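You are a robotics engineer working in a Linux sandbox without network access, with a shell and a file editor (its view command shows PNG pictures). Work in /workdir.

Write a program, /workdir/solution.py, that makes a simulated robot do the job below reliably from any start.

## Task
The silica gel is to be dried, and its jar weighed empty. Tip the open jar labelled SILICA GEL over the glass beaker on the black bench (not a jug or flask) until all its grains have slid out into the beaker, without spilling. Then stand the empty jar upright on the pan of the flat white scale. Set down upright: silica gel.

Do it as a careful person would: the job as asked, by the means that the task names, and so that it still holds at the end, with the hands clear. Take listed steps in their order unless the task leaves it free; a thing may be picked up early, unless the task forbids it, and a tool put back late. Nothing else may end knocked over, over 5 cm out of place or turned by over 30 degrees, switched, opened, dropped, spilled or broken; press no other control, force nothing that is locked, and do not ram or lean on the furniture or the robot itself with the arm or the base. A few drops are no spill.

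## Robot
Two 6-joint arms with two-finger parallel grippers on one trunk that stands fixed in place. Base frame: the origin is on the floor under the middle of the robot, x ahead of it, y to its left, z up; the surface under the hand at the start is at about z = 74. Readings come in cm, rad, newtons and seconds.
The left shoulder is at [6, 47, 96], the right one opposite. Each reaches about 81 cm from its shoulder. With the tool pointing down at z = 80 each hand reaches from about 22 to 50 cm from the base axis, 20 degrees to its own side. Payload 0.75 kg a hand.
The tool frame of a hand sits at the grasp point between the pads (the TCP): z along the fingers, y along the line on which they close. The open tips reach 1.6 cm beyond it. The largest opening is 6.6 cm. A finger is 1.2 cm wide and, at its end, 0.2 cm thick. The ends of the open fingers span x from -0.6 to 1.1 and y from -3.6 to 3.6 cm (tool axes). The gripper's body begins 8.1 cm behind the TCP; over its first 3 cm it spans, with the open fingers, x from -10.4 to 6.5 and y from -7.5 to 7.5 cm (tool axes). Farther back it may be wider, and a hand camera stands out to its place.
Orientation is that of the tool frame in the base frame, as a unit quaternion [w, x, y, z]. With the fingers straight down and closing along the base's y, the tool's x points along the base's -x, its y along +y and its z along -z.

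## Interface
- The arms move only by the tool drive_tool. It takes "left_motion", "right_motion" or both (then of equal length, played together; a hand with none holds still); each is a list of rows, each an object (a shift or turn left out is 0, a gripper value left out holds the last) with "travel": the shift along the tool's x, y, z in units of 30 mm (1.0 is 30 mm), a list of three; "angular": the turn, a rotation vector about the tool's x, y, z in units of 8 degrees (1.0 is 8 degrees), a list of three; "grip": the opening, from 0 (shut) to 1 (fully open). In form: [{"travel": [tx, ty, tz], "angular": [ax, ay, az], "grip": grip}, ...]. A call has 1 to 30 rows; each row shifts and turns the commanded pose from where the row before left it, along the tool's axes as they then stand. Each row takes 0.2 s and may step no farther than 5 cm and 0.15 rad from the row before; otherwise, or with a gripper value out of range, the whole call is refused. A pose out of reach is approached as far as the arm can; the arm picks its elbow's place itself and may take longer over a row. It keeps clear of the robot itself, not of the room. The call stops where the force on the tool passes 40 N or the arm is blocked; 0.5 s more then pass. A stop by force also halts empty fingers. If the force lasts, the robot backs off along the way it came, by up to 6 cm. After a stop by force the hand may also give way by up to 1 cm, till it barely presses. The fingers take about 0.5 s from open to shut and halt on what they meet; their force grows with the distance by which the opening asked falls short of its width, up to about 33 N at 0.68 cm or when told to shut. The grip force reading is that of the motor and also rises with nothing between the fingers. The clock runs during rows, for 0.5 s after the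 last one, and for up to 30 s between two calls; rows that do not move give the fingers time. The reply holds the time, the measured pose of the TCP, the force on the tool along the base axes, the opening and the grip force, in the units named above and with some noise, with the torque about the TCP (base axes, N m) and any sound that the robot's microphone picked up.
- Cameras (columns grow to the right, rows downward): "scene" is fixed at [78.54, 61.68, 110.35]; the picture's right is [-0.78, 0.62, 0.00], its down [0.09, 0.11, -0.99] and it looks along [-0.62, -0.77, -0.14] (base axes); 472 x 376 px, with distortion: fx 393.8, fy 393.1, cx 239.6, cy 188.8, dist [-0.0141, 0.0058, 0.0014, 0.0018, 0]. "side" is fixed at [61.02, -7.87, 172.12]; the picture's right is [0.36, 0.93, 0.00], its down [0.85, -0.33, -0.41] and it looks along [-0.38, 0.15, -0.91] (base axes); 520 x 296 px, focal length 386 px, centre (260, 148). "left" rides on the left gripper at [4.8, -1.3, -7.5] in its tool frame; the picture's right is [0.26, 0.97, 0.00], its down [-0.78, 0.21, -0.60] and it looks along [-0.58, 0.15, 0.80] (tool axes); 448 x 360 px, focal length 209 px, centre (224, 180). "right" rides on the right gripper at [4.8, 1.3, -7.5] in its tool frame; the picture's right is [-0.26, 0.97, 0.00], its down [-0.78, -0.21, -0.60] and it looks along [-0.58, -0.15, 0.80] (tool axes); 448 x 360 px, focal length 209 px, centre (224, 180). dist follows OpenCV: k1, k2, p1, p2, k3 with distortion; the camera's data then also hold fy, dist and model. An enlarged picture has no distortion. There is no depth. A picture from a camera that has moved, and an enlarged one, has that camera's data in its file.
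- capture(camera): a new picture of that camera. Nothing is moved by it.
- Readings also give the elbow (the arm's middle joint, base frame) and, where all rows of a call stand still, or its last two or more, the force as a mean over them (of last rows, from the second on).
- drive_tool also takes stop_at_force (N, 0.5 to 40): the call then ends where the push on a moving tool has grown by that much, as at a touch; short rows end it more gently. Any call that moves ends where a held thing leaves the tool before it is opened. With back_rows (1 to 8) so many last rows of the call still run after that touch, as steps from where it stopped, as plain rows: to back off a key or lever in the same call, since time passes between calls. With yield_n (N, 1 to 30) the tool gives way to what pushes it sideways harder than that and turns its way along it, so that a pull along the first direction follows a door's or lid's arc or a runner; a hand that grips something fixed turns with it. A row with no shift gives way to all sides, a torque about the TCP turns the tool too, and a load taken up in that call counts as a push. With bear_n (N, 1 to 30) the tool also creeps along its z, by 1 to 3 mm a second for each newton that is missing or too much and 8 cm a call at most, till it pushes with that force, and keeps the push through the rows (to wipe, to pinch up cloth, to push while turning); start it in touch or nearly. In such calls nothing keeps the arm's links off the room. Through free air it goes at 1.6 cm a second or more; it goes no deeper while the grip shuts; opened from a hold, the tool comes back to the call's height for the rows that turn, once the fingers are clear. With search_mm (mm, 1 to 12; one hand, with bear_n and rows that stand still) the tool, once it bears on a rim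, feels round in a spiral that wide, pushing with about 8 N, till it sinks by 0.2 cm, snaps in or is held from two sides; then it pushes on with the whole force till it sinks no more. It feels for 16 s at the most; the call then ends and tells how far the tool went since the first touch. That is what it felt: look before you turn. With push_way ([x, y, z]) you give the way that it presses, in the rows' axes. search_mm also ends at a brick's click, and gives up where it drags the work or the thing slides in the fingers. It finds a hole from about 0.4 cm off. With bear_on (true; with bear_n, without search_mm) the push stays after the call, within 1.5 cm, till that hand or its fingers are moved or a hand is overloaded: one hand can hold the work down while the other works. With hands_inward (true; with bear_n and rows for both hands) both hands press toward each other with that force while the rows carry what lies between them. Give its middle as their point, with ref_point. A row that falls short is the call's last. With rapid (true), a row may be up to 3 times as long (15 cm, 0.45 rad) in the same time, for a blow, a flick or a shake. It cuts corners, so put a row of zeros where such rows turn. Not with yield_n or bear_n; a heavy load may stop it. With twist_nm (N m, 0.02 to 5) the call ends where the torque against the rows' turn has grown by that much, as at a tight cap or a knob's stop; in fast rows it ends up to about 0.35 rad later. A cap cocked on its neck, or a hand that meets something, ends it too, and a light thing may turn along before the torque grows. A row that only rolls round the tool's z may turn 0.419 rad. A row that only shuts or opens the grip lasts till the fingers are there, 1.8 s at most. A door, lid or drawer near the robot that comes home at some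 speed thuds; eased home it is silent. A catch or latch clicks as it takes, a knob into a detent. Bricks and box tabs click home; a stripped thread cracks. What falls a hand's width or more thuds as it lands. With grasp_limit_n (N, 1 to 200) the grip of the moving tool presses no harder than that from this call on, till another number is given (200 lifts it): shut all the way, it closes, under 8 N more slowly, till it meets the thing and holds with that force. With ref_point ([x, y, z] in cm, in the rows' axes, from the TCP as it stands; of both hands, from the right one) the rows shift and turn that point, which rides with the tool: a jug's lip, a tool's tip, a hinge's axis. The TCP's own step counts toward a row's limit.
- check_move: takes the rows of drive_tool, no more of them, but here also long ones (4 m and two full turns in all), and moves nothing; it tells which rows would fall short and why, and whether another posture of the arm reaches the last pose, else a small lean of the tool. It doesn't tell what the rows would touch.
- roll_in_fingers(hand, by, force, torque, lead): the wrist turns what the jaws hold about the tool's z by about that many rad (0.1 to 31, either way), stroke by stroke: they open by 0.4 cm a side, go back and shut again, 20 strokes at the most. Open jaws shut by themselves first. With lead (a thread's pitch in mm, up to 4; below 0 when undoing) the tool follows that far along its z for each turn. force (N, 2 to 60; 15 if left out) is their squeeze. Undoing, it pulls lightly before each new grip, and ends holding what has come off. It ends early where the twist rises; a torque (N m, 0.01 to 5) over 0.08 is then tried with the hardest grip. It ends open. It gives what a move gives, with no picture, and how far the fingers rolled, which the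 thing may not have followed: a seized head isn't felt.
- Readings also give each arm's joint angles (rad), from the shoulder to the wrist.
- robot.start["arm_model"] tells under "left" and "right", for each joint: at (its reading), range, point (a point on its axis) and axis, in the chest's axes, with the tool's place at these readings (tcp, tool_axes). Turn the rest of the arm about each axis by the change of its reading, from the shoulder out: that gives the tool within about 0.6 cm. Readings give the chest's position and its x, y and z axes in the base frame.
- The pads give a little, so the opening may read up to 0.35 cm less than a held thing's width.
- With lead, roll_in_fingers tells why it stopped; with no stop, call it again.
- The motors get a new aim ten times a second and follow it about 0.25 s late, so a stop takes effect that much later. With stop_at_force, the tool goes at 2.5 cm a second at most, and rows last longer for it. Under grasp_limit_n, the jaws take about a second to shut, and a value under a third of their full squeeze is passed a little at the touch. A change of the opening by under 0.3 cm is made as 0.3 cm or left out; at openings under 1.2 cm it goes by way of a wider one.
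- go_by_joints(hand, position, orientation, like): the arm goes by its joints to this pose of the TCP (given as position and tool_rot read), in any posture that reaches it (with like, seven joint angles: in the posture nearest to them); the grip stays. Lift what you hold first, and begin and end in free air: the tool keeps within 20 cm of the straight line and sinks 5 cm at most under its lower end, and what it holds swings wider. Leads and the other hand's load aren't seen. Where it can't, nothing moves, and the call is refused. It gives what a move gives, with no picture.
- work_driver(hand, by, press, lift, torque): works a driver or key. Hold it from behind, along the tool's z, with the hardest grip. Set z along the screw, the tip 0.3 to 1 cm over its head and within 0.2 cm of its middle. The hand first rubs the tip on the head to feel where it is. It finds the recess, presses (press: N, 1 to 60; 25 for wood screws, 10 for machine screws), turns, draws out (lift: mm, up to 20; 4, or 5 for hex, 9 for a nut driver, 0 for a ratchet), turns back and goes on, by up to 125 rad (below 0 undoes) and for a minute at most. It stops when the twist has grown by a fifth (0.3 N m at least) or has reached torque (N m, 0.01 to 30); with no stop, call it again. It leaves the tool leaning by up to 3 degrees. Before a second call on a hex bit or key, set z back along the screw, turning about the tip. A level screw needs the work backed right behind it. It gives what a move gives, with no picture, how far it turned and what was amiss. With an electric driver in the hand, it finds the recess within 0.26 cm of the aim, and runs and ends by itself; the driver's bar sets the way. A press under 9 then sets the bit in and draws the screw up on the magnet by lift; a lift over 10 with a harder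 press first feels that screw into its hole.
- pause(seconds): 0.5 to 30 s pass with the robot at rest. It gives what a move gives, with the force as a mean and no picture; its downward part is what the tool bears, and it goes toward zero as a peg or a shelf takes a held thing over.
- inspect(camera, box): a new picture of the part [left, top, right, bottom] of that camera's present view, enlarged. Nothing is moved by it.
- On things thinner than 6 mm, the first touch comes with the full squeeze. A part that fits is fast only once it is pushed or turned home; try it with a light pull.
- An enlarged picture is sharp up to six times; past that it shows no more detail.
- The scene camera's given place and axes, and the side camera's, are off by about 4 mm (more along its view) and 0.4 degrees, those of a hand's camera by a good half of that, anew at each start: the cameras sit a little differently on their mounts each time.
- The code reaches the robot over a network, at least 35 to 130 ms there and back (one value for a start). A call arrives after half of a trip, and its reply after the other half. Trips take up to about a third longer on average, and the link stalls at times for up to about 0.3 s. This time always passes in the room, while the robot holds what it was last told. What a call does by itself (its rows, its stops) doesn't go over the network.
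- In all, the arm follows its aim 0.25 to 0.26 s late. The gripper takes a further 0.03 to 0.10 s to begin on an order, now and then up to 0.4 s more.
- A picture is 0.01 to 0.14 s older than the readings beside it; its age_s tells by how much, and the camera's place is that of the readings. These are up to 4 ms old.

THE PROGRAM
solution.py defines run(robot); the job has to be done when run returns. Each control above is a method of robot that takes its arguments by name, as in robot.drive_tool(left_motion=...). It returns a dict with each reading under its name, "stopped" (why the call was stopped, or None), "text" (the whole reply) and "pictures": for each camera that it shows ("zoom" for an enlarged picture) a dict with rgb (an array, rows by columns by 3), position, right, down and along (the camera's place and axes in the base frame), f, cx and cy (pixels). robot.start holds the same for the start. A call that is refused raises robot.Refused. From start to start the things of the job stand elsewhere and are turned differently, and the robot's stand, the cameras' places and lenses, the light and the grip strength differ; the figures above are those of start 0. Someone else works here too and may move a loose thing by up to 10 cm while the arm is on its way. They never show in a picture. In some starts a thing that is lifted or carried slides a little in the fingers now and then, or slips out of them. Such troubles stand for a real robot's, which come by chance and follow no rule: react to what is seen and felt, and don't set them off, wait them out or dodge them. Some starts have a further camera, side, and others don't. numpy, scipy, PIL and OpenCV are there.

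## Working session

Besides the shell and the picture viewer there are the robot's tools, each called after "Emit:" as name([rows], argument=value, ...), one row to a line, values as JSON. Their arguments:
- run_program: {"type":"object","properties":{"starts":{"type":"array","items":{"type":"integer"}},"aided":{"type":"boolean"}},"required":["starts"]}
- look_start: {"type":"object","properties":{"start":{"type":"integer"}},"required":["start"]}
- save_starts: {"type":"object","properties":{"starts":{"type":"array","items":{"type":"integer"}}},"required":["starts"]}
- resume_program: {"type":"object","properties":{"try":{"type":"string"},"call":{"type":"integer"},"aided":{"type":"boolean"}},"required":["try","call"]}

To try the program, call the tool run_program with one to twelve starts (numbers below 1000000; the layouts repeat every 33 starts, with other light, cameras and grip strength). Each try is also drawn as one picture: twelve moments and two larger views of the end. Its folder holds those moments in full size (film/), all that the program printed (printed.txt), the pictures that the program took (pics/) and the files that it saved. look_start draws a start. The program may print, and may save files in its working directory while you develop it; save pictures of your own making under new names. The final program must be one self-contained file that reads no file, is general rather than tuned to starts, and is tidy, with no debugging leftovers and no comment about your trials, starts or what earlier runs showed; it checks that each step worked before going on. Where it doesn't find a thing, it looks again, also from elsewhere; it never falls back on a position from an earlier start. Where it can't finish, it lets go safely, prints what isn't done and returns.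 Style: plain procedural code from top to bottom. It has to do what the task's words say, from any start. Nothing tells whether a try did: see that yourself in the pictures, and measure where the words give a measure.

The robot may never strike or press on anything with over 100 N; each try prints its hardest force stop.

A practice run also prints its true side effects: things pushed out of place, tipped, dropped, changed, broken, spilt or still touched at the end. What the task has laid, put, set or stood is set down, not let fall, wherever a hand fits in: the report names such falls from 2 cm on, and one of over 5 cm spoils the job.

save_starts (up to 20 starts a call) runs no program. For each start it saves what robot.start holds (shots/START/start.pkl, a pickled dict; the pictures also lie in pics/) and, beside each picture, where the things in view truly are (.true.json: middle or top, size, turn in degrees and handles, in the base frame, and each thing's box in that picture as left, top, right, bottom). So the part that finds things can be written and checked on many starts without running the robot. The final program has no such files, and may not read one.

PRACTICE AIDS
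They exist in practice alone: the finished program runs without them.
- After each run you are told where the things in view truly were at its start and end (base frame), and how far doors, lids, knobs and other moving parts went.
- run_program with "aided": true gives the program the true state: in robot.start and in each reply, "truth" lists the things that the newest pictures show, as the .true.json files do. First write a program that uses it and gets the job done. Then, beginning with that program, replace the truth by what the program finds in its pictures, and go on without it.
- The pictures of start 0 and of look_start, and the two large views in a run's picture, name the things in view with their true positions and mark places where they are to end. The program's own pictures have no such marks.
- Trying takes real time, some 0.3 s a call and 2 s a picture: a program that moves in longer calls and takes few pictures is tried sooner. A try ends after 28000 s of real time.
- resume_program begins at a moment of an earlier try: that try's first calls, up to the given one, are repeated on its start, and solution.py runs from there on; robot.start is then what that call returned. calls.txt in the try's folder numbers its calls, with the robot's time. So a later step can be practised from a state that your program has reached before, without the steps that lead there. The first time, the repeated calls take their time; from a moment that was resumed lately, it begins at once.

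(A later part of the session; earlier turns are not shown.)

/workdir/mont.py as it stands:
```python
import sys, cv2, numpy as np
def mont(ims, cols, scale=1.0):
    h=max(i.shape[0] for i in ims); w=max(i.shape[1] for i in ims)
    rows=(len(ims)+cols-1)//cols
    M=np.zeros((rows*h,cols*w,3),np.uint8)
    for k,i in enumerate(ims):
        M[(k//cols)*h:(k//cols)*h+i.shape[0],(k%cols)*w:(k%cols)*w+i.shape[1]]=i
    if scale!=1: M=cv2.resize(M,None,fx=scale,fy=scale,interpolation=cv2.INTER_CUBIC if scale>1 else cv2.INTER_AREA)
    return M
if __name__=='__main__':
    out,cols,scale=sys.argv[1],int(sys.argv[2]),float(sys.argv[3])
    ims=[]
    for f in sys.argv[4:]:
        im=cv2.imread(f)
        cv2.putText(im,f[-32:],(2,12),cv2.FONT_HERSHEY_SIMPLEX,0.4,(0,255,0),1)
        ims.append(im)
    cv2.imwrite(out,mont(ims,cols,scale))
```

```bash
cd /workdir; cat runs/026_start177240/pics/065_zoom.json; cat > zm.py <<'EOF'
import cv2,glob,json,sys
from mont import mont
d='runs/%s/pics/'%sys.argv[1]; a,b=int(sys.argv[2]),int(sys.argv[3]); size=int(sys.argv[4]) if len(sys.argv)>4 else 300; cols=int(sys.argv[5]) if len(sys.argv)>5 else 4
fs=sorted(glob.glob(d+'*_zoom.png'))
sel=[f for f in fs if a<=int(f.split('/')[-1].split('_')[0])<=b]
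ims=[]
for f in sel:
    im=cv2.imread(f); s=size/max(im.shape[:2]); im=cv2.resize(im,None,fx=s,fy=s,interpolation=cv2.INTER_AREA)
    cv2.putText(im,f.split('/')[-1][:3],(2,14),0,0.55,(0,255,0),1); ims.append(im)
cv2.imwrite('v/a.png',mont(ims,cols))
EOF
python3 zm.py 026_start177240 65 92
```

```text
{"position": [47.27, 18.18, 175.19], "right": [-0.6013, 0.799, 0.0], "down": [0.7603, 0.5722, -0.3075], "along": [-0.2457, -0.1849, -0.9516], "f": 1597.9, "cx": 412.4, "cy": -57.4, "age_s": 0.029}
```

View /workdir/v/a.png

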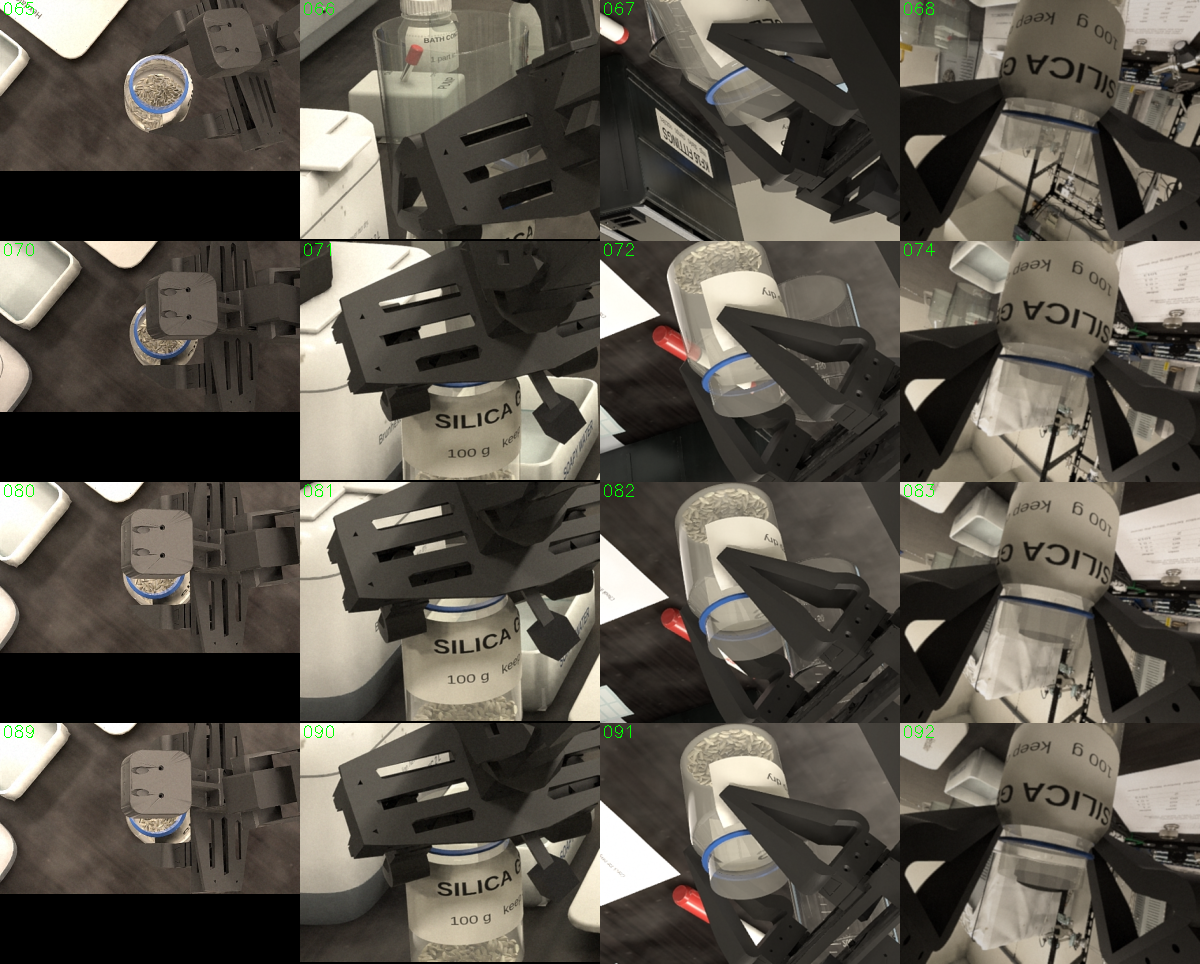

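View /workdir/runs/026_start145571/film.png

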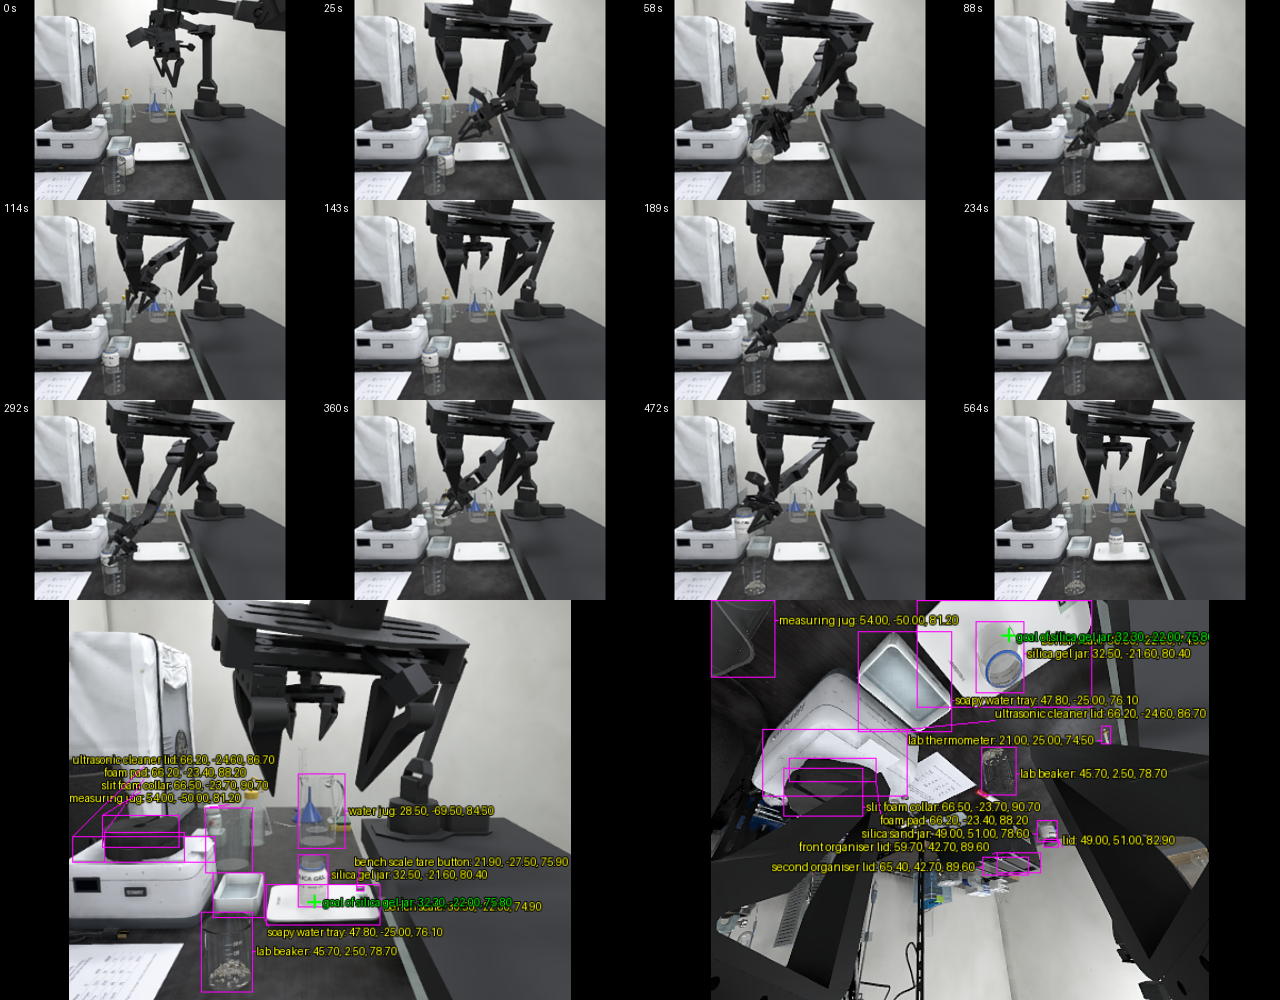

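```bash
cd /workdir; cat > cs.py <<'EOF'
import sys,itertools
L=[l.split() for l in open('runs/%s/calls.txt'%sys.argv[1])]
out=[]
for k,g in itertools.groupby(L,key=lambda l:l[3]):
    g=list(g); c={'inspect':'i','drive_tool':'D','go_by_joints':'J','pause':'P'}.get(k,k)
    out.append((c+str(len(g))) if c=='i' else '%s%d[%s@%s]'%(c,len(g),g[-1][0],g[-1][1].split('.')[0]))
print(' '.join(out))
EOF
python3 cs.py 026_start145571; echo; python3 cs.py 026_start136549; echo;  python3 cs.py 026_start150091; echo;  python3 cs.py 026_start168185; echo; python3 cs.py 026_start181743
```

```text
J2[2@4] i16 J1[19@13] i8 J1[28@18] i8 J1[37@23] D2[39@26] i7 D2[48@30] i7 D6[61@43] i4 D1[66@48] i7 D2[75@58] i12 D2[89@68] i8 D1[98@75] i6 D1[105@79] i4 D4[113@85] i4 D4[121@91] i4 D9[134@106] J1[135@109] i12 J1[148@114] i8 J1[157@119] D2[159@121] i7 D2[168@125] i7 D6[181@138] J1[182@141] i14 J1[197@147] i8 J1[206@151] D1[207@153] i7 D2[216@157] i7 D5[228@169] i8 J1[237@174] i6 D1[244@178] i4 D4[252@184] i4 D4[260@190] i4 D9[273@205] J1[274@208] i12 J1[287@212] i8 J1[296@217] D1[297@218] i7 D2[306@222] i7 D5[318@234] i4 D1[323@238] i7 D2[332@248] i12 D1[345@254] i8 D2[355@263] i8 D1[364@270] i6 D1[371@274] i4 D4[379@280] i4 D4[387@286] i4 D8[399@299] J1[400@302] i12 J1[413@307] i8 J1[422@311] D1[423@312] i7 D1[431@315] i7 D6[444@328] i4 D1[449@332] i7 D2[458@342] i12 D2[472@352] i8 D1[481@359] i6 D1[488@363] i4 D4[496@370] i4 D4[504@376] i4 D9[517@390] J1[518@393] i12 J1[531@398] i8 J1[540@402] D2[542@405] i7 D2[551@408] i7 D6[564@421] i4 D1[569@426] i7 D2[578@436] i12 D1[591@442] i8 D1[600@447] i4 D5[609@458] P1[610@460] D3[613@471] i4 J1[618@474] i7 D2[627@484] i12 D1[640@489] i8 D1[649@495] i4 D5[658@508] P1[659@510] D3[662@521] i5 D1[668@525] i5 D1[674@531] i6 D1[681@535] i4 D4[689@541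] i4 D4[697@546] i4 D8[709@559] J1[710@562] i12

J2[2@4] i18 J1[21@13] i8 J1[30@17] i8 J1[39@21] D2[41@24] i7 D1[49@26] i7 D6[62@39] i8 J1[71@43] i6 D1[78@46] i4 D4[86@52] i4 D4[94@58] i4 D8[106@70] J1[107@73] i12 J1[120@77] i8 J1[129@82] D2[131@84] i7 D2[140@87] i7 D6[153@100] i4 D1[158@104] i7 D2[167@113] i8 D1[176@118] i12 D3[191@128] i4 J1[196@131] i7 D2[205@140] i8 D1[214@144] i8 D1[223@149] i4 D5[232@161] P1[233@163] D3[236@173] i5 D1[242@176] i5 D1[248@182] i6 D1[255@185] i4 D4[263@191] i4 D4[271@196] i4 D8[283@209] J1[284@212] i12

J2[2@4] i19 J1[22@14] i8 J1[31@18] i7 J1[39@23] D2[41@25] i7 D2[50@28] i7 D3[60@36] J1[61@40] i12 J1[74@45] i7 J1[82@49] D2[84@52] i7 D2[93@55] i7 D6[106@68] i4 J1[111@72] i7 D1[119@80] i8 D1[128@85] i8 D1[137@90] i4 D5[146@101] P1[147@103] D3[150@112] i5 D1[156@115] i5 J1[162@119] i6 D1[169@122] i4 D4[177@128] i4 D4[185@133] i4 D8[197@145] J1[198@148] i12

J2[2@4] i14 J1[17@11] i8 J1[26@16] i8 J1[35@20] D2[37@22] i7 D2[46@26] i7 D6[59@38] i4 J1[64@42] i7 D1[72@49] i8 D1[81@54] i12 D2[95@63] i4 J1[100@66] i7 D1[108@74] i8 D1[117@78] i12 D1[130@84] i4 D5[139@94] P1[140@96] D3[143@106] i5 D1[149@109] i5 J1[155@112] i6 D1[162@115] i4 D4[170@121] i4 D4[178@127] i4 D8[190@140] J1[191@142] i12

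J2[2@4] i15 J1[18@11] i8 J1[27@16] i8 J1[36@19] D1[37@21] i7 D2[46@24] i7 D6[59@37] i4 J1[64@40] i7 D2[73@49] i8 D1[82@54] i8 D1[91@59] i4 D5[100@72] P1[101@74] D3[104@83] i5 D1[110@86] i5 J1[116@89] i6 D1[123@92] i4 D4[131@98] i4 D4[139@103] i4 D8[151@116] J1[152@118] i12
```

```bash
cd /workdir; cp solution.py clean_v26.py; sh build.sh; cat lg.sh; grep -n "# dev" src/f_track.py src/g_job.py | cut -c1-220
```

```text
# compact log: drop the per-camera lines
grep -v -E "^ *[0-9.]+     (left|right|side|scene) " runs/$1/log.txt | sed -E -e "s/'name': 'silica gel jar', //; s/'size': \[6.0, 6.0, 9.3\], //; s/np.float64//g; s/ tilt 0 ERR/ ERR/; s/ +/ /g; s/'//g; s/ 0.05\] tilt 0/]/" | cut -c1-${2:-150}
src/f_track.py:16:    scenario(); world["cameras"] = [name for name in world["cameras"] if name not in DEV['hide']]  # dev
src/f_track.py:116:    keep(shot, thing, found=found, middle=middle, axis=axis, across=across, along=along, holder=bool(world['holder']))  # dev
src/f_track.py:118:        note('   ', name, thing, 'nothing', found[2] if found else None, across, along)  # dev
src/f_track.py:133:            note('   ', sighting['shot']['camera'], thing, 'fit', sighting['fit'], 'surprise', surprise(world, sighting), sighting['place'])  # dev
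src/f_track.py:137:    elif sightings: note('  SURPRISED', thing, [(s['shot']['camera'], round(s['fit'], 2), round(s['surprise']), s['place']) for s in sightings])  # dev
src/f_track.py:138:    report(world, thing, support)  # dev
src/f_track.py:173:    note('  SEARCH', thing)  # dev
src/f_track.py:188:    note('  MISS', stage)  # dev
src/g_job.py:188:        note('way in', WAY_IN[k], fine, joints is not None and pose(arm)[0] - pose(arm, joints)[0], arm['joints'], DEV['reply'][arm['hand'] + '_force'])  # dev
src/g_job.py:202:    fake(world, 'view')  # dev
src/g_job.py:216:    fake(world, 'reach')  # dev
src/g_job.py:218:    if way: note('grip', way['arm']['hand'], np.degrees([way['pitch'], way['swerve']]), way['merit'], way['useful'], 'offsets', np.degrees(arm['offset']))  # dev
src/g_job.py:222:    note('gap', arm['gap'], DEV['truth'].get('silica gel jar'))  # dev
src/g_job.py:232:    fake(world, 'lift', arm, way)  # dev
src/g_job.py:234:    if fake(world, 'unchecked'): return True  # dev
src/g_job.py:254:    ok = [q for q in path if q is not None]  # dev
src/g_job.py:255:    if ok: note('tip', np.degrees(tilt), last, through, len(path) - len(ok), pose(arm)[0] - pose(arm, ok[-1])[0], arm['joints'], 'room', min(hand_clearance(world, arm, q) for q in ok)); report(world, 'he
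src/g_job.py:261:    fake(world, 'hover')  # dev
src/g_job.py:279:    fake(world, 'pour')  # dev
src/g_job.py:288:    keep(look(world, 'scene', expected(world, 'beaker')[0] + UP, 9), 'pour')  # dev
src/g_job.py:296:    keep(look(world, 'scene', expected(world, 'beaker')[0] + UP, 9), 'pour')  # dev
src/g_job.py:308:    for shot in (first, second): keep(shot, 'empty' if world['pours'] else 'full', middle=foot + RING_HEIGHT * axis, axis=axis, aside=aside)  # dev
src/g_job.py:309:    note('grain area', grain_area([first, second], foot, axis, aside))  # dev
src/g_job.py:339:    note('open', pose(arm)[0] - place, DEV['truth'].get('silica gel jar'))  # dev
src/g_job.py:343:    note('left', DEV['truth'].get('silica gel jar'))  # dev
src/g_job.py:364:        note('down', up, pose(arm)[0] - pose(arm, joints)[0], DEV['reply'][arm['hand'] + '_force'], DEV['truth'].get('silica gel jar', {}).get('foot_top_z'), DEV['truth'].get('silica gel jar', {}).get('t
src/g_job.py:378:    fake(world, 'away')  # dev
src/g_job.py:388:        note('goal', way)  # dev
src/g_job.py:442:    note('offsets', np.degrees(world['state'][:12]))  # dev
src/g_job.py:443:    if 'scale' in world: keep(look(world, 'scene', expected(world, 'beaker')[0] - 4 * UP, 9), 'end'); keep(look(world, world['cameras'][0], expected(world, 'beaker')[0] - 4 * UP, 12), 'end'); keep(look(w
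```

Emit:
run_program(starts=[145571,136549,168185], aided=true)

```text
start 145571: the program ran to its end; ended at 238 s after 299 calls; force stops 0; side effects: none; picture: runs/027_start145571/film.png
truly, at the start (base frame, cm): silica gel jar middle [43.2, -8.2, 78.6], turned 121.0 degrees; lab beaker middle [45.7, 2.5, 78.7], turned -157.0 degrees; bench scale pan top [32.3, -22.0, 75.8], turned -90.0 degrees; bench scale middle [30.5, -22.0, 74.9], turned -90.0 degrees; bench scale tare button middle [21.9, -27.5, 75.9], slid to -0.0 (shut 0.0, open 0.2); soapy water tray middle [47.8, -25.0, 76.1], turned -90.0 degrees; lab thermometer middle [21.0, 25.0, 74.5], turned -90.0 degrees; slit foam collar middle [66.5, -23.7, 90.7]; foam pad middle [66.2, -23.4, 88.2]; ultrasonic cleaner lid middle [66.2, -24.6, 86.7], turned to -0.0 degrees (shut 0.0, open 100.0); ultrasonic cleaner start key middle [65.4, -14.3, 81.5], slid to -0.0 (shut 0.0, open 0.2); marker pen middle [55.5, 17.5, 74.9], turned -82.0 degrees
truly, at the end (base frame, cm): silica gel jar middle [33.7, -21.5, 80.4], turned 163.0 degrees; lab beaker middle [45.7, 2.5, 78.7], turned -157.0 degrees; bench scale pan top [32.3, -22.0, 75.8], turned -90.0 degrees; front organiser lid middle [59.7, 42.7, 89.6], turned to -0.0 degrees (shut 0.0, open 100.0); lid middle [49.0, 51.0, 82.9], turned -90.0 degrees; bench scale tare button middle [21.9, -27.5, 75.9], slid to -0.0 (shut 0.0, open 0.2); bench scale middle [30.5, -22.0, 74.9], turned -90.0 degrees; measuring jug middle [54.0, -50.0, 81.2], turned -70.0 degrees; soapy water tray middle [47.8, -25.0, 76.1], turned -90.0 degrees; slit foam collar middle [66.5, -23.7, 90.7]; lab thermometer middle [21.0, 25.0, 74.5], turned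 -90.0 degrees; foam pad middle [66.2, -23.4, 88.2]; ultrasonic cleaner lid middle [66.2, -24.6, 86.7], turned to -0.0 degrees (shut 0.0, open 100.0); second organiser lid middle [65.4, 42.7, 89.6], turned to -0.0 degrees (shut 0.0, open 100.0); silica sand jar middle [49.0, 51.0, 78.6], turned -90.0 degrees; water jug middle [28.5, -69.5, 84.5], turned -140.0 degrees
truly, parts that move: bench scale tare button slides from 0 (shut) to 2 (open) mm: -0 at the start, -0 to -0 on the way, -0 at the end; ultrasonic cleaner lid turns from 0 (shut) to 100 (open) degrees: -0 at the start, -0 to -0 on the way, -0 at the end; ultrasonic cleaner start key slides from 0 (shut) to 2 (open) mm: -0 at the start, -0 to -0 on the way, -0 at the end; front organiser lid turns from 0 (shut) to 100 (open) degrees: -0 at the start, -0 to -0 on the way, -0 at the end; second organiser lid turns from 0 (shut) to 100 (open) degrees: -0 at the start, -0 to -0 on the way, -0 at the end; third organiser lid turns from 0 (shut) to 100 (open) degrees: -0 at the start, -0 to -0 on the way, -0 at the end; spare valve knob turns from 0 (shut) to 180 (open) degrees: -0 at the start, -0 to -0 on the way, -0 at the end
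Done: the gel is poured and the jar stands on the scale.

start 136549: the program ran to its end; ended at 330 s after 489 calls; force stops 0; side effects: none; picture: runs/027_start136549/film.png
truly, at the start (base frame, cm): silica gel jar middle [49.2, -9.1, 78.6], turned 158.0 degrees; lab beaker middle [43.7, 2.2, 78.7], turned 93.0 degrees; bench scale pan top [32.3, -22.0, 75.8], turned -90.0 degrees; bench scale middle [30.5, -22.0, 74.9], turned -90.0 degrees; bench scale tare button middle [21.9, -27.5, 75.9], slid to -0.0 (shut 0.0, open 0.2); lab thermometer middle [21.0, 25.0, 74.5], turned -90.0 degrees; soapy water tray middle [47.8, -25.0, 76.1], turned -90.0 degrees; marker pen middle [55.5, 17.5, 74.9], turned -82.0 degrees; slit foam collar middle [66.5, -23.7, 90.7]
truly, at the end (base frame, cm): silica gel jar middle [32.4, -21.5, 80.4], turned 179.0 degrees; lab beaker middle [43.7, 2.2, 78.7], turned 93.0 degrees; bench scale pan top [32.3, -22.0, 75.8], turned -90.0 degrees; front organiser lid middle [59.7, 42.7, 89.6], turned to -0.0 degrees (shut 0.0, open 100.0); lid middle [49.0, 51.0, 82.9], turned -90.0 degrees; bench scale tare button middle [21.9, -27.5, 75.9], slid to -0.0 (shut 0.0, open 0.2); bench scale middle [30.5, -22.0, 74.9], turned -90.0 degrees; soapy water tray middle [47.8, -25.0, 76.1], turned -90.0 degrees; measuring jug middle [54.0, -50.0, 81.2], turned -70.0 degrees; lab thermometer middle [21.0, 25.0, 74.5], turned -90.0 degrees; second organiser lid middle [65.4, 42.7, 89.6], turned to -0.0 degrees (shut 0.0, open 100.0); slit foam collar middle [66.5, -23.7, 90.7]; silica sand jar middle [49.0, 51.0, 78.6], turned -90.0 degrees; foam pad middle [66.2, -23.4, 88.2]; ultrasonic cleaner lid middle [66.2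, -24.6, 86.7], turned to -0.0 degrees (shut 0.0, open 100.0); water jug middle [28.5, -69.5, 84.5], turned -140.0 degrees
truly, parts that move: bench scale tare button slides from 0 (shut) to 2 (open) mm: -0 at the start, -0 to -0 on the way, -0 at the end; front organiser lid turns from 0 (shut) to 100 (open) degrees: -0 at the start, -0 to -0 on the way, -0 at the end; second organiser lid turns from 0 (shut) to 100 (open) degrees: -0 at the start, -0 to -0 on the way, -0 at the end; third organiser lid turns from 0 (shut) to 100 (open) degrees: -0 at the start, -0 to -0 on the way, -0 at the end; ultrasonic cleaner lid turns from 0 (shut) to 100 (open) degrees: -0 at the start, -0 to -0 on the way, -0 at the end; ultrasonic cleaner start key slides from 0 (shut) to 2 (open) mm: -0 at the start, -0 to -0 on the way, -0 at the end; spare valve knob turns from 0 (shut) to 180 (open) degrees: -0 at the start, -0 to -0 on the way, -0 at the end
Done: the gel is poured and the jar stands on the scale.

start 168185: the program ran to its end; ended at 142 s after 206 calls; force stops 0; side effects: none; picture: runs/027_start168185/film.png
truly, at the start (base frame, cm): silica gel jar middle [46.2, 1.3, 78.6], turned -50.0 degrees; lab beaker middle [44.6, 17.4, 78.7], turned 172.0 degrees; bench scale pan top [32.3, -17.0, 75.8], turned -90.0 degrees; bench scale middle [30.5, -17.0, 74.9], turned -90.0 degrees; bench scale tare button middle [21.9, -22.5, 75.9], slid to -0.0 (shut 0.0, open 0.2); lab thermometer middle [21.0, 30.0, 74.5], turned -90.0 degrees; soapy water tray middle [47.8, -20.0, 76.1], turned -90.0 degrees; marker pen middle [55.5, 22.5, 74.9], turned -82.0 degrees; slit foam collar middle [66.5, -18.7, 90.7]; foam pad middle [66.2, -18.4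, 88.2]
truly, at the end (base frame, cm): silica gel jar middle [32.9, -17.0, 80.4], turned -82.0 degrees; lab beaker middle [44.6, 17.4, 78.7], turned 172.0 degrees; bench scale pan top [32.3, -17.0, 75.8], turned -90.0 degrees; front organiser lid middle [59.7, 47.7, 89.6], turned to -0.0 degrees (shut 0.0, open 100.0); measuring jug middle [54.0, -45.0, 81.2], turned -70.0 degrees; bench scale tare button middle [21.9, -22.5, 75.9], slid to -0.0 (shut 0.0, open 0.2); lab thermometer middle [21.0, 30.0, 74.5], turned -90.0 degrees; lid middle [49.0, 56.0, 82.9], turned -90.0 degrees; bench scale middle [30.5, -17.0, 74.9], turned -90.0 degrees; water jug middle [28.5, -64.5, 84.5], turned -140.0 degrees; soapy water tray middle [47.8, -20.0, 76.1], turned -90.0 degrees; second organiser lid middle [65.4, 47.7, 89.6], turned to -0.0 degrees (shut 0.0, open 100.0); slit foam collar middle [66.5, -18.7, 90.7]; silica sand jar middle [49.0, 56.0, 78.6], turned -90.0 degrees; foam pad middle [66.2, -18.4, 88.2]; ultrasonic cleaner lid middle [66.2, -19.6, 86.7], turned to -0.0 degrees (shut 0.0, open 100.0)
truly, parts that move: bench scale tare button slides from 0 (shut) to 2 (open) mm: -0 at the start, -0 to -0 on the way, -0 at the end; front organiser lid turns from 0 (shut) to 100 (open) degrees: -0 at the start, -0 to -0 on the way, -0 at the end; second organiser lid turns from 0 (shut) to 100 (open) degrees: -0 at the start, -0 to -0 on the way, -0 at the end; ultrasonic cleaner lid turns from 0 (shut) to 100 (open) degrees: -0 at the start, -0 to -0 on the way, -0 at the end; ultrasonic cleaner start key slides from 0 (shut) to 2 (open) mm: -0 at the start, -0 to -0 on the way, -0 at the end; spare valve knob turns from 0 (shut) to 180 (open) degrees: -0 at the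 start, -0 to -0 on the way, -0 at the end; third organiser lid turns from 0 (shut) to 100 (open) degrees: -0 at the start, -0 to -0 on the way, -0 at the end; rear organiser lid turns from 0 (shut) to 100 (open) degrees: -0 at the start, -0 to -0 on the way, -0 at the end
Done: the gel is poured and the jar stands on the scale.
```

```bash
cd /workdir; sh lg.sh 027_start145571 170 | grep -v " down \| way in" | head -90
```

```text
 4.3 SEARCH jar
 4.3 = jar 3.28 [43.32 -8.44 78.65] ERR [ 0.12 -0.24]
 4.3 SEARCH beaker
 4.3 = beaker 2.89 [45.51 2.27 78.75] ERR [-0.19 -0.23]
 4.3 scale [ 30.5 -22. ] 0.0 0.7 true [30.5, -22.0, 74.9]
 13.8 = jar 2.64 [43.18 -8.45 78.65] ERR [-0.02 -0.25]
 13.8 = beaker 2.98 [45.41 2.23 78.75] ERR [-0.29 -0.27]
 18.7 = jar 3.55 [43.18 -8.45 78.65] ERR [-0.02 -0.25]
 18.7 = beaker 2.84 [45.42 2.24 78.75] ERR [-0.28 -0.26]
 18.7 grip right [ 32. -45.] 5.03 True offsets [-1.27 -0.22 0.25 2.13 1.84 -2.11]
 26.7 = jar 3.61 [43.2 -8.39 78.65] ERR [ 0. -0.19]
 26.7 = beaker 2.29 [45.44 2.27 78.75] ERR [-0.26 -0.23]
 29.8 = jar 3.62 [43.2 -8.37 78.65] ERR [ 0. -0.17]
 29.8 = beaker 2.29 [45.43 2.29 78.75] ERR [-0.27 -0.21]
 39.4 gap 5.7 {centre: [43.2, -8.1, 78.7], yaw: 121.0, tilt: 0, foot_top_z: [74.0, 83.3]}
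 43.6 = held 2.78 [37.21 -8.47 94.38] ERR [-0.09 0.03 -0.02] tilt 0 in hand [-2.87 -0.02 -1.81] [32.25 -0.07]
 43.6 refused
 48.9 = held 3.58 [47.49 0.27 94.23] tilt 1 ERR [-0.11 -0.13 -0.17] tilt 0 in hand [-2.86 -0. -1.9 ] [32.89 0.21]
 48.9 = beaker 1.5 [45.34 2.3 78.75] ERR [-0.36 -0.2]
 58.7 tip 92.0 0.62 True 0 [ 0.05 -0.13 -0.39] [ 0.99 0.72 1.54 -0.04 -0.43 1.85] room 1.27
 58.7 = held - [43.45 7.61 89.59] tilt 92 ERR [-0.25 0.01 -0.31] tilt 92 in hand [-2.86 -0. -1.9 ] [32.9 0.21]
 58.7 = held 0.97 [43.55 7.55 89.56] tilt 91 ERR [-0.15 -0.05 -0.34] tilt 92 in hand [-2.97 0. -1.9 ] [33.34 0.3 ]
 58.7 = beaker 0.0 [45.34 2.3 78.75] ERR [-0.36 -0.2]
 58.7 SEARCH beaker
 58.7 MISS pour
 67.5 tip 0.0 0.0 True 0 [-0.2 -0.34 -1.1 ] [ 0.86 0.52 1.57 -0.04 0.05 0.03] room 3.78
 67.5 = held - [47.78 -0.29 93.24] tilt 2 ERR [-0.02 0.21 0.04] tilt 3 in hand [-2.97 0. -1.9 ] [33.34 0.3 ]
 68.5 = held 3.58 [47.21 0.3 94.59] tilt 1 ERR [ 0.01 -0.3 -0.11] tilt 1 in hand [-2.89 0.03 -2.24] [33.38 -0.09]
 68.5 = held 3.55 [47.15 0.33 94.62] tilt 1 ERR [-0.05 -0.27 -0.08] tilt 1 in hand [-2.93 0.04 -2.26] [33.16 -0.24]
 68.5 goal {place: array([ 48., -10., 74.]), pitch: (0.5786943606079905), foot: array([3.52, 0.07, 1.95]), lean: (0.0), swerve: (-0.7853981633974483), merit: (1.007583806
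 68.5 refused
 75.7 scale [ 30.5 -22.5] 0.0 0.64 true [30.5, -22.0, 74.9]
 75.7 = beaker 2.33 [45.34 2.33 78.75] ERR [-0.36 -0.17]
 79.3 = held 2.77 [ 48.32 -10.25 87.68] tilt 1 ERR [-0.18 0.15 -0.12] tilt 1 in hand [-3.03 0.02 -1.82] [32.76 -1.06]
 85.4 = held 2.81 [ 47.72 -10.44 84.37] tilt 1 ERR [-0.38 0.06 -0.23] tilt 1 in hand [-2.83 -0.07 -1.83] [32.29 -0.64]
 92.1 = held 2.82 [ 47.9 -10.14 81.64] tilt 1 ERR [-0.3 0.06 -0.16] tilt 1 in hand [-2.89 -0.08 -1.81] [32.21 -0.59]
103.3 open [0.17 0.27 0.08] {centre: [48.7, -9.4, 78.6], yaw: 121.0, tilt: 0, foot_top_z: [74.0, 83.3]}
107.9 left {centre: [48.7, -9.4, 78.6], yaw: 121.0, tilt: 0, foot_top_z: [74.0, 83.3]}
111.3 = jar 3.32 [48.52 -9.41 78.65] ERR [-0.18 -0.01]
111.3 = beaker 3.16 [45.26 2.44 78.75] ERR [-0.44 -0.06]
111.3 scale [ 30.5 -22. ] 0.0 0.73 true [30.5, -22.0, 74.9]
116.1 = jar 3.53 [48.52 -9.36 78.65] ERR [-0.18 0.04]
116.1 = beaker 3.09 [45.26 2.44 78.75] ERR [-0.44 -0.06]
116.1 grip right [ 32. -25.] 4.63 True offsets [-1.01 -0. -0.24 2.12 2.42 -0.88]
122.4 = jar 3.56 [48.54 -9.35 78.65] ERR [-0.16 0.05]
122.4 = beaker 2.35 [45.25 2.46 78.75] ERR [-0.45 -0.04]
126.2 = jar 3.56 [48.54 -9.35 78.65] ERR [-0.16 0.05]
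126.2 = beaker 2.35 [45.25 2.46 78.75] ERR [-0.45 -0.04]
135.4 gap 5.67 {centre: [48.8, -9.4, 78.7], yaw: 120.0, tilt: 0, foot_top_z: [74.0, 83.3]}
139.7 = held 3.51 [ 42.82 -11.23 93.79] tilt 1 ERR [-0.18 0.07 -0.01] tilt 1 in hand [-2.93 -0.04 -1.9 ] [32.49 -0.33]
139.7 refused
144.3 = held 3.56 [47.61 0.33 94.1 ] ERR [-0.19 0.03 -0.1 ] tilt 1 in hand [-2.81 -0.04 -1.88] [32.41 -0.04]
144.3 = beaker 1.5 [45.22 2.48 78.75] ERR [-0.48 -0.02]
153.9 tip 92.0 0.62 True 0 [-0.06 -0.05 -0.21] [ 0.99 0.71 1.55 -0.04 -0.43 1.81] room 1.25
153.9 = held - [43.16 7.83 89.78] tilt 91 ERR [-0.24 0.03 -0.32] tilt 91 in hand [-2.81 -0.04 -1.88] [32.41 -0.03]
153.9 = held 0.97 [43.29 7.78 89.74] tilt 91 ERR [-0.11 -0.02 -0.36] tilt 91 in hand [-2.93 -0.04 -1.87] [33.02 -0.06]
153.9 = beaker 0.0 [45.22 2.48 78.75] ERR [-0.48 -0.02]
153.9 SEARCH beaker
153.9 MISS pour
160.1 tip 110.0 0.73 True 0 [-0.13 -0.13 -0.31] [ 0.98 0.74 1.58 -0.04 -0.58 2.16] room 1.34
160.1 = held - [44.02 7.02 89.64] tilt 110 ERR [-0.18 0.02 -0.56] tilt 110 in hand [-2.93 -0.04 -1.87] [33.02 -0.06]
160.1 = held 1.78 [44.13 7.13 89.68] tilt 109 ERR [-0.07 0.13 -0.52] tilt 110 in hand [-2.91 0.01 -1.76] [33.86 -0.08]
160.1 = beaker 0.61 [45.22 2.46 78.75] ERR [-0.48 -0.04]
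165.3 tip 130.0 0.86 True 0 [-0.01 0.12 0.17] [ 0.95 0.77 1.61 -0.04 -0.81 2.52] room 1.54
165.3 = held - [45.06 5.89 90.39] tilt 130 ERR [-0.04 0.19 -0.41] tilt 131 in hand [-2.91 0.01 -1.76] [33.86 -0.08]
165.3 = held 1.8 [45.1 5.81 90.38] tilt 129 ERR [-0. 0.11 -0.42] tilt 131 in hand [-2.88 -0. -1.88] [35.72 -0.62]
170.7 tip 180.0 1.0 True 0 [-0.02 0.04 -0.09] [ 0.93 0.83 1.64 -0.04 -1.08 2.93] room 0.72
170.7 = held - [45.7 3.96 90.56] tilt 150 ERR [-0.1 0.16 -0.44] tilt 153 in hand [-2.88 -0. -1.88] [35.72 -0.62]
172.5 tip 143.95 0.96 True 0 [ 0.05 -0. -0.22] [ 0.94 0.81 1.64 -0.04 -0.99 2.8 ] room 0.72
172.5 = held - [45.68 4.51 90.37] tilt 144 ERR [-0.12 0.21 -0.43] tilt 146 in hand [-2.88 -0. -1.88] [35.72 -0.62]
174.3 tip 180.0 1.0 True 0 [-0.09 0.01 0.1 ] [ 0.93 0.83 1.65 -0.04 -1.08 2.93] room 0.72
174.3 = held - [45.63 3.94 90.75] tilt 150 ERR [-0.17 0.24 -0.55] tilt 153 in hand [-2.88 -0. -1.88] [35.72 -0.62]
176.1 tip 143.95 0.96 True 0 [0.06 0.01 0.08] [ 0.93 0.81 1.64 -0.04 -0.99 2.81] room 0.72
176.1 = held - [45.69 4.53 90.67] tilt 144 ERR [-0.11 0.23 -0.33] tilt 146 in hand [-2.88 -0. -1.88] [35.72 -0.62]
177.9 tip 180.0 1.0 True 0 [0.04 0.09 0.11] [ 0.93 0.83 1.64 -0.04 -1.08 2.92] room 0.72
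177.9 = held - [45.76 4.01 90.76] tilt 150 ERR [-0.14 0.21 -0.44] tilt 153 in hand [-2.88 -0. -1.88] [35.72 -0.62]
190.2 tip 0.0 0.0 True 0 [-0.07 -0.08 -0.07] [ 0.86 0.51 1.53 -0.05 0.11 0.02] room 0.72
190.2 = held - [47.75 0.16 94.27] ERR [0.05 0.26 0.07] tilt 4 in hand [-2.88 -0. -1.88] [35.72 -0.62]
191.4 = held 3.55 [47.53 0.15 94.2 ] tilt 1 ERR [-0.07 -0.15 -0.1 ] tilt 1 in hand [-2.74 0.04 -1.99] [33.34 -0.57]
194.9 grain area 0.0
194.9 = held 3.67 [52.62 -4.89 93.78] tilt 1 ERR [-0.18 -0.09 -0.12] tilt 1 in hand [-2.84 0.03 -1.9 ] [32.81 -0.37]
194.9 goal {place: array([ 32.3, -22. , 75.8]), pitch: (0.5727005669468767), foot: array([3.63, 0.08, 2.28]), lean: (0.0), swerve: (0.2617993877991494), merit: (1.655)}
194.9 refused
201.3 scale [ 30.5 -22. ] 0.0 0.68 true [30.5, -22.0, 74.9]
201.3 = beaker 2.3 [45.21 2.45 78.75] ERR [-0.49 -0.05]
205.0 = held 1.85 [ 32.28 -22.49 88.67] tilt 9 ERR [-0.52 0.11 0.07] tilt 11 in hand [-1.47 -0.04 -2.07] [41.88 0.57]
211.7 = held 2.83 [ 32.39 -21.83 86.37] tilt 2 ERR [-0.41 0.27 -0.03] tilt 1 in hand [-1.6 -0.04 -1.94] [43.72 0.83]
217.1 = held 2.81 [ 32.24 -21.86 83.39] tilt 1 ERR [-0.46 0.34 -0.01] tilt 0 in hand [-1.64 -0.05 -1.9 ] [44.62 0.7 ]
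226.8 open [0.31 0.27 0.11] {centre: [33.7, -21.5, 80.4], yaw: 163.0, tilt: 0, foot_top_z: [75.8, 85.1]}
231.2 left {centre: [33.7, -21.5, 80.4], yaw: 163.0, tilt: 0, foot_top_z: [75.8, 85.1]}
```

```bash
cd /workdir; sh lg.sh 027_start136549 150 | grep -v " down \| way in" | head -75; echo ======; sh lg.sh 027_start168185 150 | grep -v " down \| way in" | sed -n 14,45p
```

```text
 4.3 SEARCH jar
 4.3 = jar 3.57 [48.48 -8.96 78.65] ERR [-0.72 0.14]
 4.3 SEARCH beaker
 4.3 = beaker 3.04 [43.24 2.67 78.75] ERR [-0.46 0.47]
 4.3 scale [ 30. -21.5] 0.0 0.61 true [30.5, -22.0, 74.9]
 13.4 = jar 3.63 [48.65 -8.77 78.65] ERR [-0.55 0.33]
 13.4 = beaker 3.13 [43.25 2.76 78.75] ERR [-0.45 0.56]
 17.7 = jar 3.84 [48.78 -8.7 78.65] ERR [-0.42 0.4]
 17.7 = beaker 2.98 [43.32 2.8 78.75] ERR [-0.38 0.6]
 17.7 grip right [ 32. -25.] 4.63 True offsets [-0.02 -0.31 0.17 1.05 0.7 -2.63]
 23.4 = jar 3.83 [48.82 -8.64 78.65] ERR [-0.38 0.46]
 23.4 = beaker 2.35 [43.33 2.85 78.75] ERR [-0.37 0.65]
 26.7 = jar 3.88 [48.82 -8.62 78.65] ERR [-0.38 0.48]
 26.7 = beaker 2.31 [43.31 2.84 78.75] ERR [-0.39 0.64]
 35.1 gap 5.66 {centre: [49.3, -9.4, 78.7], yaw: 158.0, tilt: 0, foot_top_z: [74.0, 83.4]}
 39.0 = held 2.88 [ 42.83 -10.5 94.69] tilt 1 ERR [-0.37 0.4 0.19] tilt 1 in hand [-2.98 -0.03 -2.09] [32.47 -0.2 ]
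 39.0 = held 2.89 [ 42.75 -10.54 94.68] tilt 1 ERR [-0.45 0.36 0.18] tilt 1 in hand [-2.94 -0.04 -2.16] [32.63 -0.29]
 39.0 goal {place: array([48.81, -8.61, 74. ]), pitch: (0.5694543223344466), foot: array([3.54, 0. , 1.99]), lean: (0.05235987755982989), swerve: (-0.
 43.1 scale [ 30. -21.5] 0.0 0.47 true [30.5, -22.0, 74.9]
 43.1 = beaker 2.34 [43.32 2.88 78.75] ERR [-0.38 0.68]
 46.2 = held 2.76 [49.36 -8.63 87.44] tilt 3 ERR [-0.24 0.57 0.04] tilt 4 in hand [-2.98 -0.04 -1.99] [33.06 -0.23]
 51.8 = held 2.74 [48.96 -8.59 84.71] tilt 3 ERR [-0.24 0.51 0.01] tilt 4 in hand [-3.11 -0.03 -2.03] [32.9 -0.43]
 57.1 = held 2.66 [48.92 -8.66 81.46] tilt 4 ERR [-0.18 0.54 0.06] tilt 4 in hand [-3.08 -0.02 -2.01] [32.69 -0.46]
 64.5 open [0.21 0.19 0.05] {centre: [49.4, -8.8, 78.6], yaw: 158.0, tilt: 0, foot_top_z: [74.0, 83.3]}
 68.9 left {centre: [49.4, -8.8, 78.6], yaw: 158.0, tilt: 0, foot_top_z: [74.0, 83.3]}
 71.8 = jar 3.61 [49.08 -8.23 78.65] ERR [-0.32 0.57]
 71.8 = beaker 3.19 [43.36 2.9 78.75] ERR [-0.34 0.7]
 71.8 scale [ 30. -21.5] 0.0 0.62 true [30.5, -22.0, 74.9]
 75.8 = jar 3.81 [49.07 -8.22 78.65] ERR [-0.33 0.58]
 75.8 = beaker 3.18 [43.36 2.91 78.75] ERR [-0.34 0.71]
 75.8 grip right [ 32. -25.] 4.63 True offsets [ 0.02 -0.06 0.08 1.05 0.39 -2.6 ]
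 82.1 = jar 3.84 [49.07 -8.21 78.65] ERR [-0.33 0.59]
 82.1 = beaker 2.34 [43.35 2.92 78.75] ERR [-0.35 0.72]
 85.3 = jar 3.88 [49.06 -8.2 78.65] ERR [-0.34 0.6]
 85.3 = beaker 2.29 [43.34 2.92 78.75] ERR [-0.36 0.72]
 92.4 gap 5.7 {centre: [49.4, -8.8, 78.7], yaw: 158.0, tilt: 0, foot_top_z: [74.0, 83.3]}
 96.5 = held 2.89 [ 43.34 -10.05 94.1 ] tilt 1 ERR [-0.26 0.45 0.1 ] tilt 1 in hand [-2.78 -0. -1.85] [32.25 -0.25]
 96.5 refused
101.0 = held 3.58 [46.09 0.63 94.21] tilt 3 ERR [-0.31 0.53 0.11] tilt 1 in hand [-2.84 -0.01 -1.73] [30.34 -0.96]
101.0 = beaker 1.48 [43.34 2.91 78.75] ERR [-0.36 0.71]
109.1 tip 92.0 0.61 True 0 [-0.3 0.16 -0.43] [ 1.01 0.69 1.59 -0.03 -0.42 1.82] room 1.17
109.1 = held - [40.67 8.33 89.55] tilt 91 ERR [0.17 0.03 0.05] tilt 88 in hand [-2.84 -0.01 -1.73] [30.33 -0.96]
109.1 = held 0.96 [40.19 8.75 89.68] tilt 90 ERR [-0.31 0.45 0.18] tilt 88 in hand [-2.13 0.03 -1.79] [32.91 -0.82]
109.1 = beaker 0.61 [43.35 2.92 78.75] ERR [-0.35 0.72]
114.1 tip 110.0 0.73 True 0 [-0.21 -0. 0.02] [ 0.98 0.73 1.62 -0.02 -0.59 2.17] room 0.74
114.1 = held - [41.97 7.57 89.97] tilt 110 ERR [-0.33 0.47 0.17] tilt 107 in hand [-2.13 0.03 -1.79] [32.91 -0.82]
114.1 = held 0.96 [42.15 7.49 89.86] tilt 108 ERR [-0.15 0.39 0.06] tilt 107 in hand [-2.26 0.06 -1.85] [35.6 -0.56]
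114.1 = beaker 0.0 [43.35 2.91 78.75] ERR [-0.35 0.71]
114.1 SEARCH beaker
114.1 = beaker 0.0 [40.43 9.11 78.75] ERR [-3.27 6.91]
114.1 MISS pour
123.0 tip 0.0 0.0 True 0 [-0.03 -0.06 -0.77] [ 0.87 0.5 1.54 -0.02 0.15 0.06] room 3.24
123.0 = held - [45.96 0.72 93.57] tilt 2 ERR [-0.34 0.52 0.07] tilt 1 in hand [-2.26 0.06 -1.85] [35.6 -0.56]
123.8 = held 1.87 [46.06 0.75 94.06] tilt 4 ERR [-0.24 0.65 0.16] tilt 3 in hand [-2.42 0.08 -1.88] [36.74 -0.08]
123.8 = held 1.87 [46.06 0.75 94.14] tilt 4 ERR [-0.24 0.65 0.24] tilt 3 in hand [-2.49 0.07 -1.93] [37.12 0.23]
123.8 goal {place: array([49.06, -8.19, 74. ]), pitch: (0.6478373165105807), foot: array([3.65, 0.04, 2.72]), lean: (0.0), swerve: (-0.436332312998582
123.8 refused
130.6 scale [ 30. -21.5] 0.0 0.47 true [30.5, -22.0, 74.9]
130.6 = beaker 2.34 [43.35 2.93 78.75] ERR [-0.35 0.73]
134.2 = held 2.73 [48.9 -8.24 87.68] ERR [-0.2 0.66 -0.02] tilt 2 in hand [-2.35 0.07 -1.93] [37.14 0.13]
139.9 = held 2.77 [49.07 -8.13 84.48] tilt 1 ERR [-0.23 0.57 -0.02] tilt 2 in hand [-2.37 0.06 -1.88] [36.56 0.08]
145.5 = held 2.52 [49.03 -8.49 80.88] tilt 3 ERR [-0.07 0.51 -0.12] tilt 2 in hand [-2.13 0.02 -1.81] [40.12 0.05]
155.1 open [0.21 0.33 0.02] {centre: [49.5, -8.3, 78.6], yaw: 153.0, tilt: 0, foot_top_z: [74.0, 83.3]}
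159.5 left {centre: [49.5, -8.3, 78.6], yaw: 153.0, tilt: 0, foot_top_z: [74.0, 83.3]}
162.4 = jar 3.57 [49.24 -7.66 78.65] ERR [-0.26 0.64]
162.4 = beaker 3.18 [43.4 2.94 78.75] ERR [-0.3 0.74]
162.4 scale [ 30. -21.5] 0.0 0.62 true [30.5, -22.0, 74.9]
166.5 = jar 3.81 [49.24 -7.65 78.65] ERR [-0.26 0.65]
166.5 = beaker 3.17 [43.4 2.94 78.75] ERR [-0.3 0.74]
166.5 grip right [ 32. -15.] 4.66 True offsets [-0. 0.05 -0.02 1.15 0.41 -2.55]
171.7 = jar 3.79 [49.25 -7.65 78.65] ERR [-0.25 0.65]
171.7 = beaker 2.37 [43.41 2.95 78.75] ERR [-0.29 0.75]
174.9 = jar 3.85 [49.25 -7.65 78.65] ERR [-0.25 0.65]
174.9 = beaker 2.35 [43.41 2.95 78.75] ERR [-0.29 0.75]
182.7 gap 5.7 {centre: [49.5, -8.1, 78.7], yaw: 153.0, tilt: 0, foot_top_z: [74.0, 83.3]}
======
 26.2 = beaker 1.65 [44.45 17.89 78.75] ERR [-0.15 0.49]
 34.4 gap 5.85 {centre: [46.4, 1.4, 78.7], yaw: -52.0, tilt: 0, foot_top_z: [74.0, 83.3]}
 38.1 = held 3.53 [40.62 4.12 94.19] tilt 1 ERR [ 0.12 0.52 -0.11] tilt 1 in hand [-3.31 -0.03 -1.5 ] [27.03 -0.33]
 41.9 = held 3.6 [46.31 20.73 94.55] tilt 2 ERR [ 0.11 0.53 -0.05] tilt 1 in hand [-3.44 -0.05 -1.47] [26. -0.36]
 41.9 = beaker 2.31 [44.53 17.83 78.75] ERR [-0.07 0.43]
 49.8 tip 92.0 0.6 True 0 [0.13 0.09 0.36] [ 0.76 0.38 2.24 0.04 -0.8 1.78] room 1.56
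 49.8 = held - [43.17 12.35 90.33] tilt 93 ERR [ 0.17 0.65 -0.17] tilt 94 in hand [-3.44 -0.05 -1.47] [26. -0.36]
 49.8 = held 2.78 [43.05 12.18 90.42] tilt 94 ERR [ 0.05 0.48 -0.08] tilt 94 in hand [-3.15 -0.01 -1.38] [24.93 0.25]
 49.8 = beaker 1.23 [44.52 17.86 78.75] ERR [-0.08 0.46]
 54.4 tip 110.0 0.71 True 0 [ 0.15 0.17 -0.11] [ 0.73 0.42 2.25 0.03 -0.91 2.08] room 1.4
 54.4 = held - [43.93 13.29 89.83] tilt 110 ERR [0.03 0.49 0.03] tilt 110 in hand [-3.15 -0.01 -1.38] [24.93 0.25]
 54.4 = held 2.73 [43.82 13.29 89.82] tilt 111 ERR [-0.08 0.49 0.02] tilt 110 in hand [-3.1 0.03 -1.38] [22.99 0.23]
 54.4 = beaker 0.0 [44.5 17.85 78.75] ERR [-0.1 0.45]
 54.4 SEARCH beaker
 54.4 MISS pour
 63.1 tip 0.0 0.0 True 0 [-0.13 -0.08 0.01] [ 0.58 0.15 2.29 0.04 -0.48 0.02] room 3.57
 63.1 = held - [46.32 20.6 94.36] tilt 1 ERR [ 0.22 0.7 -0.24] tilt 4 in hand [-3.1 0.03 -1.38] [22.99 0.23]
 63.9 = held 2.7 [46.28 21.04 94.22] tilt 2 ERR [ 0.18 0.64 -0.08] tilt 1 in hand [-3.22 -0.02 -1.62] [25.62 0.21]
 66.1 = held 3.59 [46.49 20.65 94.55] ERR [ 0.09 0.55 -0.15] tilt 1 in hand [-3.1 -0.11 -1.63] [25.35 0.14]
 66.1 = beaker 2.29 [44.56 17.85 78.75] ERR [-0.04 0.45]
 75.1 tip 92.0 0.6 True 0 [ 0.01 0.04 -0.01] [ 0.76 0.39 2.23 0.03 -0.8 1.75] room 1.18
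 75.1 = held - [43.06 12.33 89.97] tilt 92 ERR [0.26 0.63 0.07] tilt 92 in hand [-3.1 -0.11 -1.63] [25.34 0.14]
 75.1 = held 2.75 [42.86 12.23 89.92] tilt 92 ERR [0.06 0.53 0.02] tilt 92 in hand [-2.88 -0.04 -1.63] [24.46 0.17]
 75.1 = beaker 1.24 [44.56 17.86 78.75] ERR [-0.04 0.46]
 79.7 tip 110.0 0.71 True 0 [-0.11 -0.05 -0.06] [ 0.74 0.43 2.24 0.04 -0.92 2.07] room 1.07
 79.7 = held - [43.68 13.08 89.88] tilt 110 ERR [-0.02 0.58 -0.02] tilt 110 in hand [-2.88 -0.04 -1.63] [24.45 0.17]
 79.7 = held 2.68 [43.66 13.05 89.89] tilt 111 ERR [-0.04 0.55 -0.01] tilt 110 in hand [-2.85 -0.02 -1.57] [23.05 0.29]
 79.7 = beaker 0.51 [44.54 17.87 78.75] ERR [-0.06 0.47]
 84.6 tip 130.0 0.83 True 0 [ 0.09 -0.1 0.1 ] [ 0.7 0.46 2.25 0.04 -1.04 2.43] room 1.38
 84.6 = held - [44.59 14.46 90.31] tilt 130 ERR [0.09 0.66 0.11] tilt 128 in hand [-2.85 -0.02 -1.57] [23.05 0.29]
 84.6 = held 1.67 [44.39 14.42 90.5 ] tilt 131 ERR [-0.11 0.62 0.3 ] tilt 128 in hand [-2.62 0. -1.65] [21.68 0.58]
 89.6 tip 180.0 1.0 True 0 [0.05 0. 0.02] [ 0.66 0.51 2.29 0.04 -1.21 2.92] room 1.97
```

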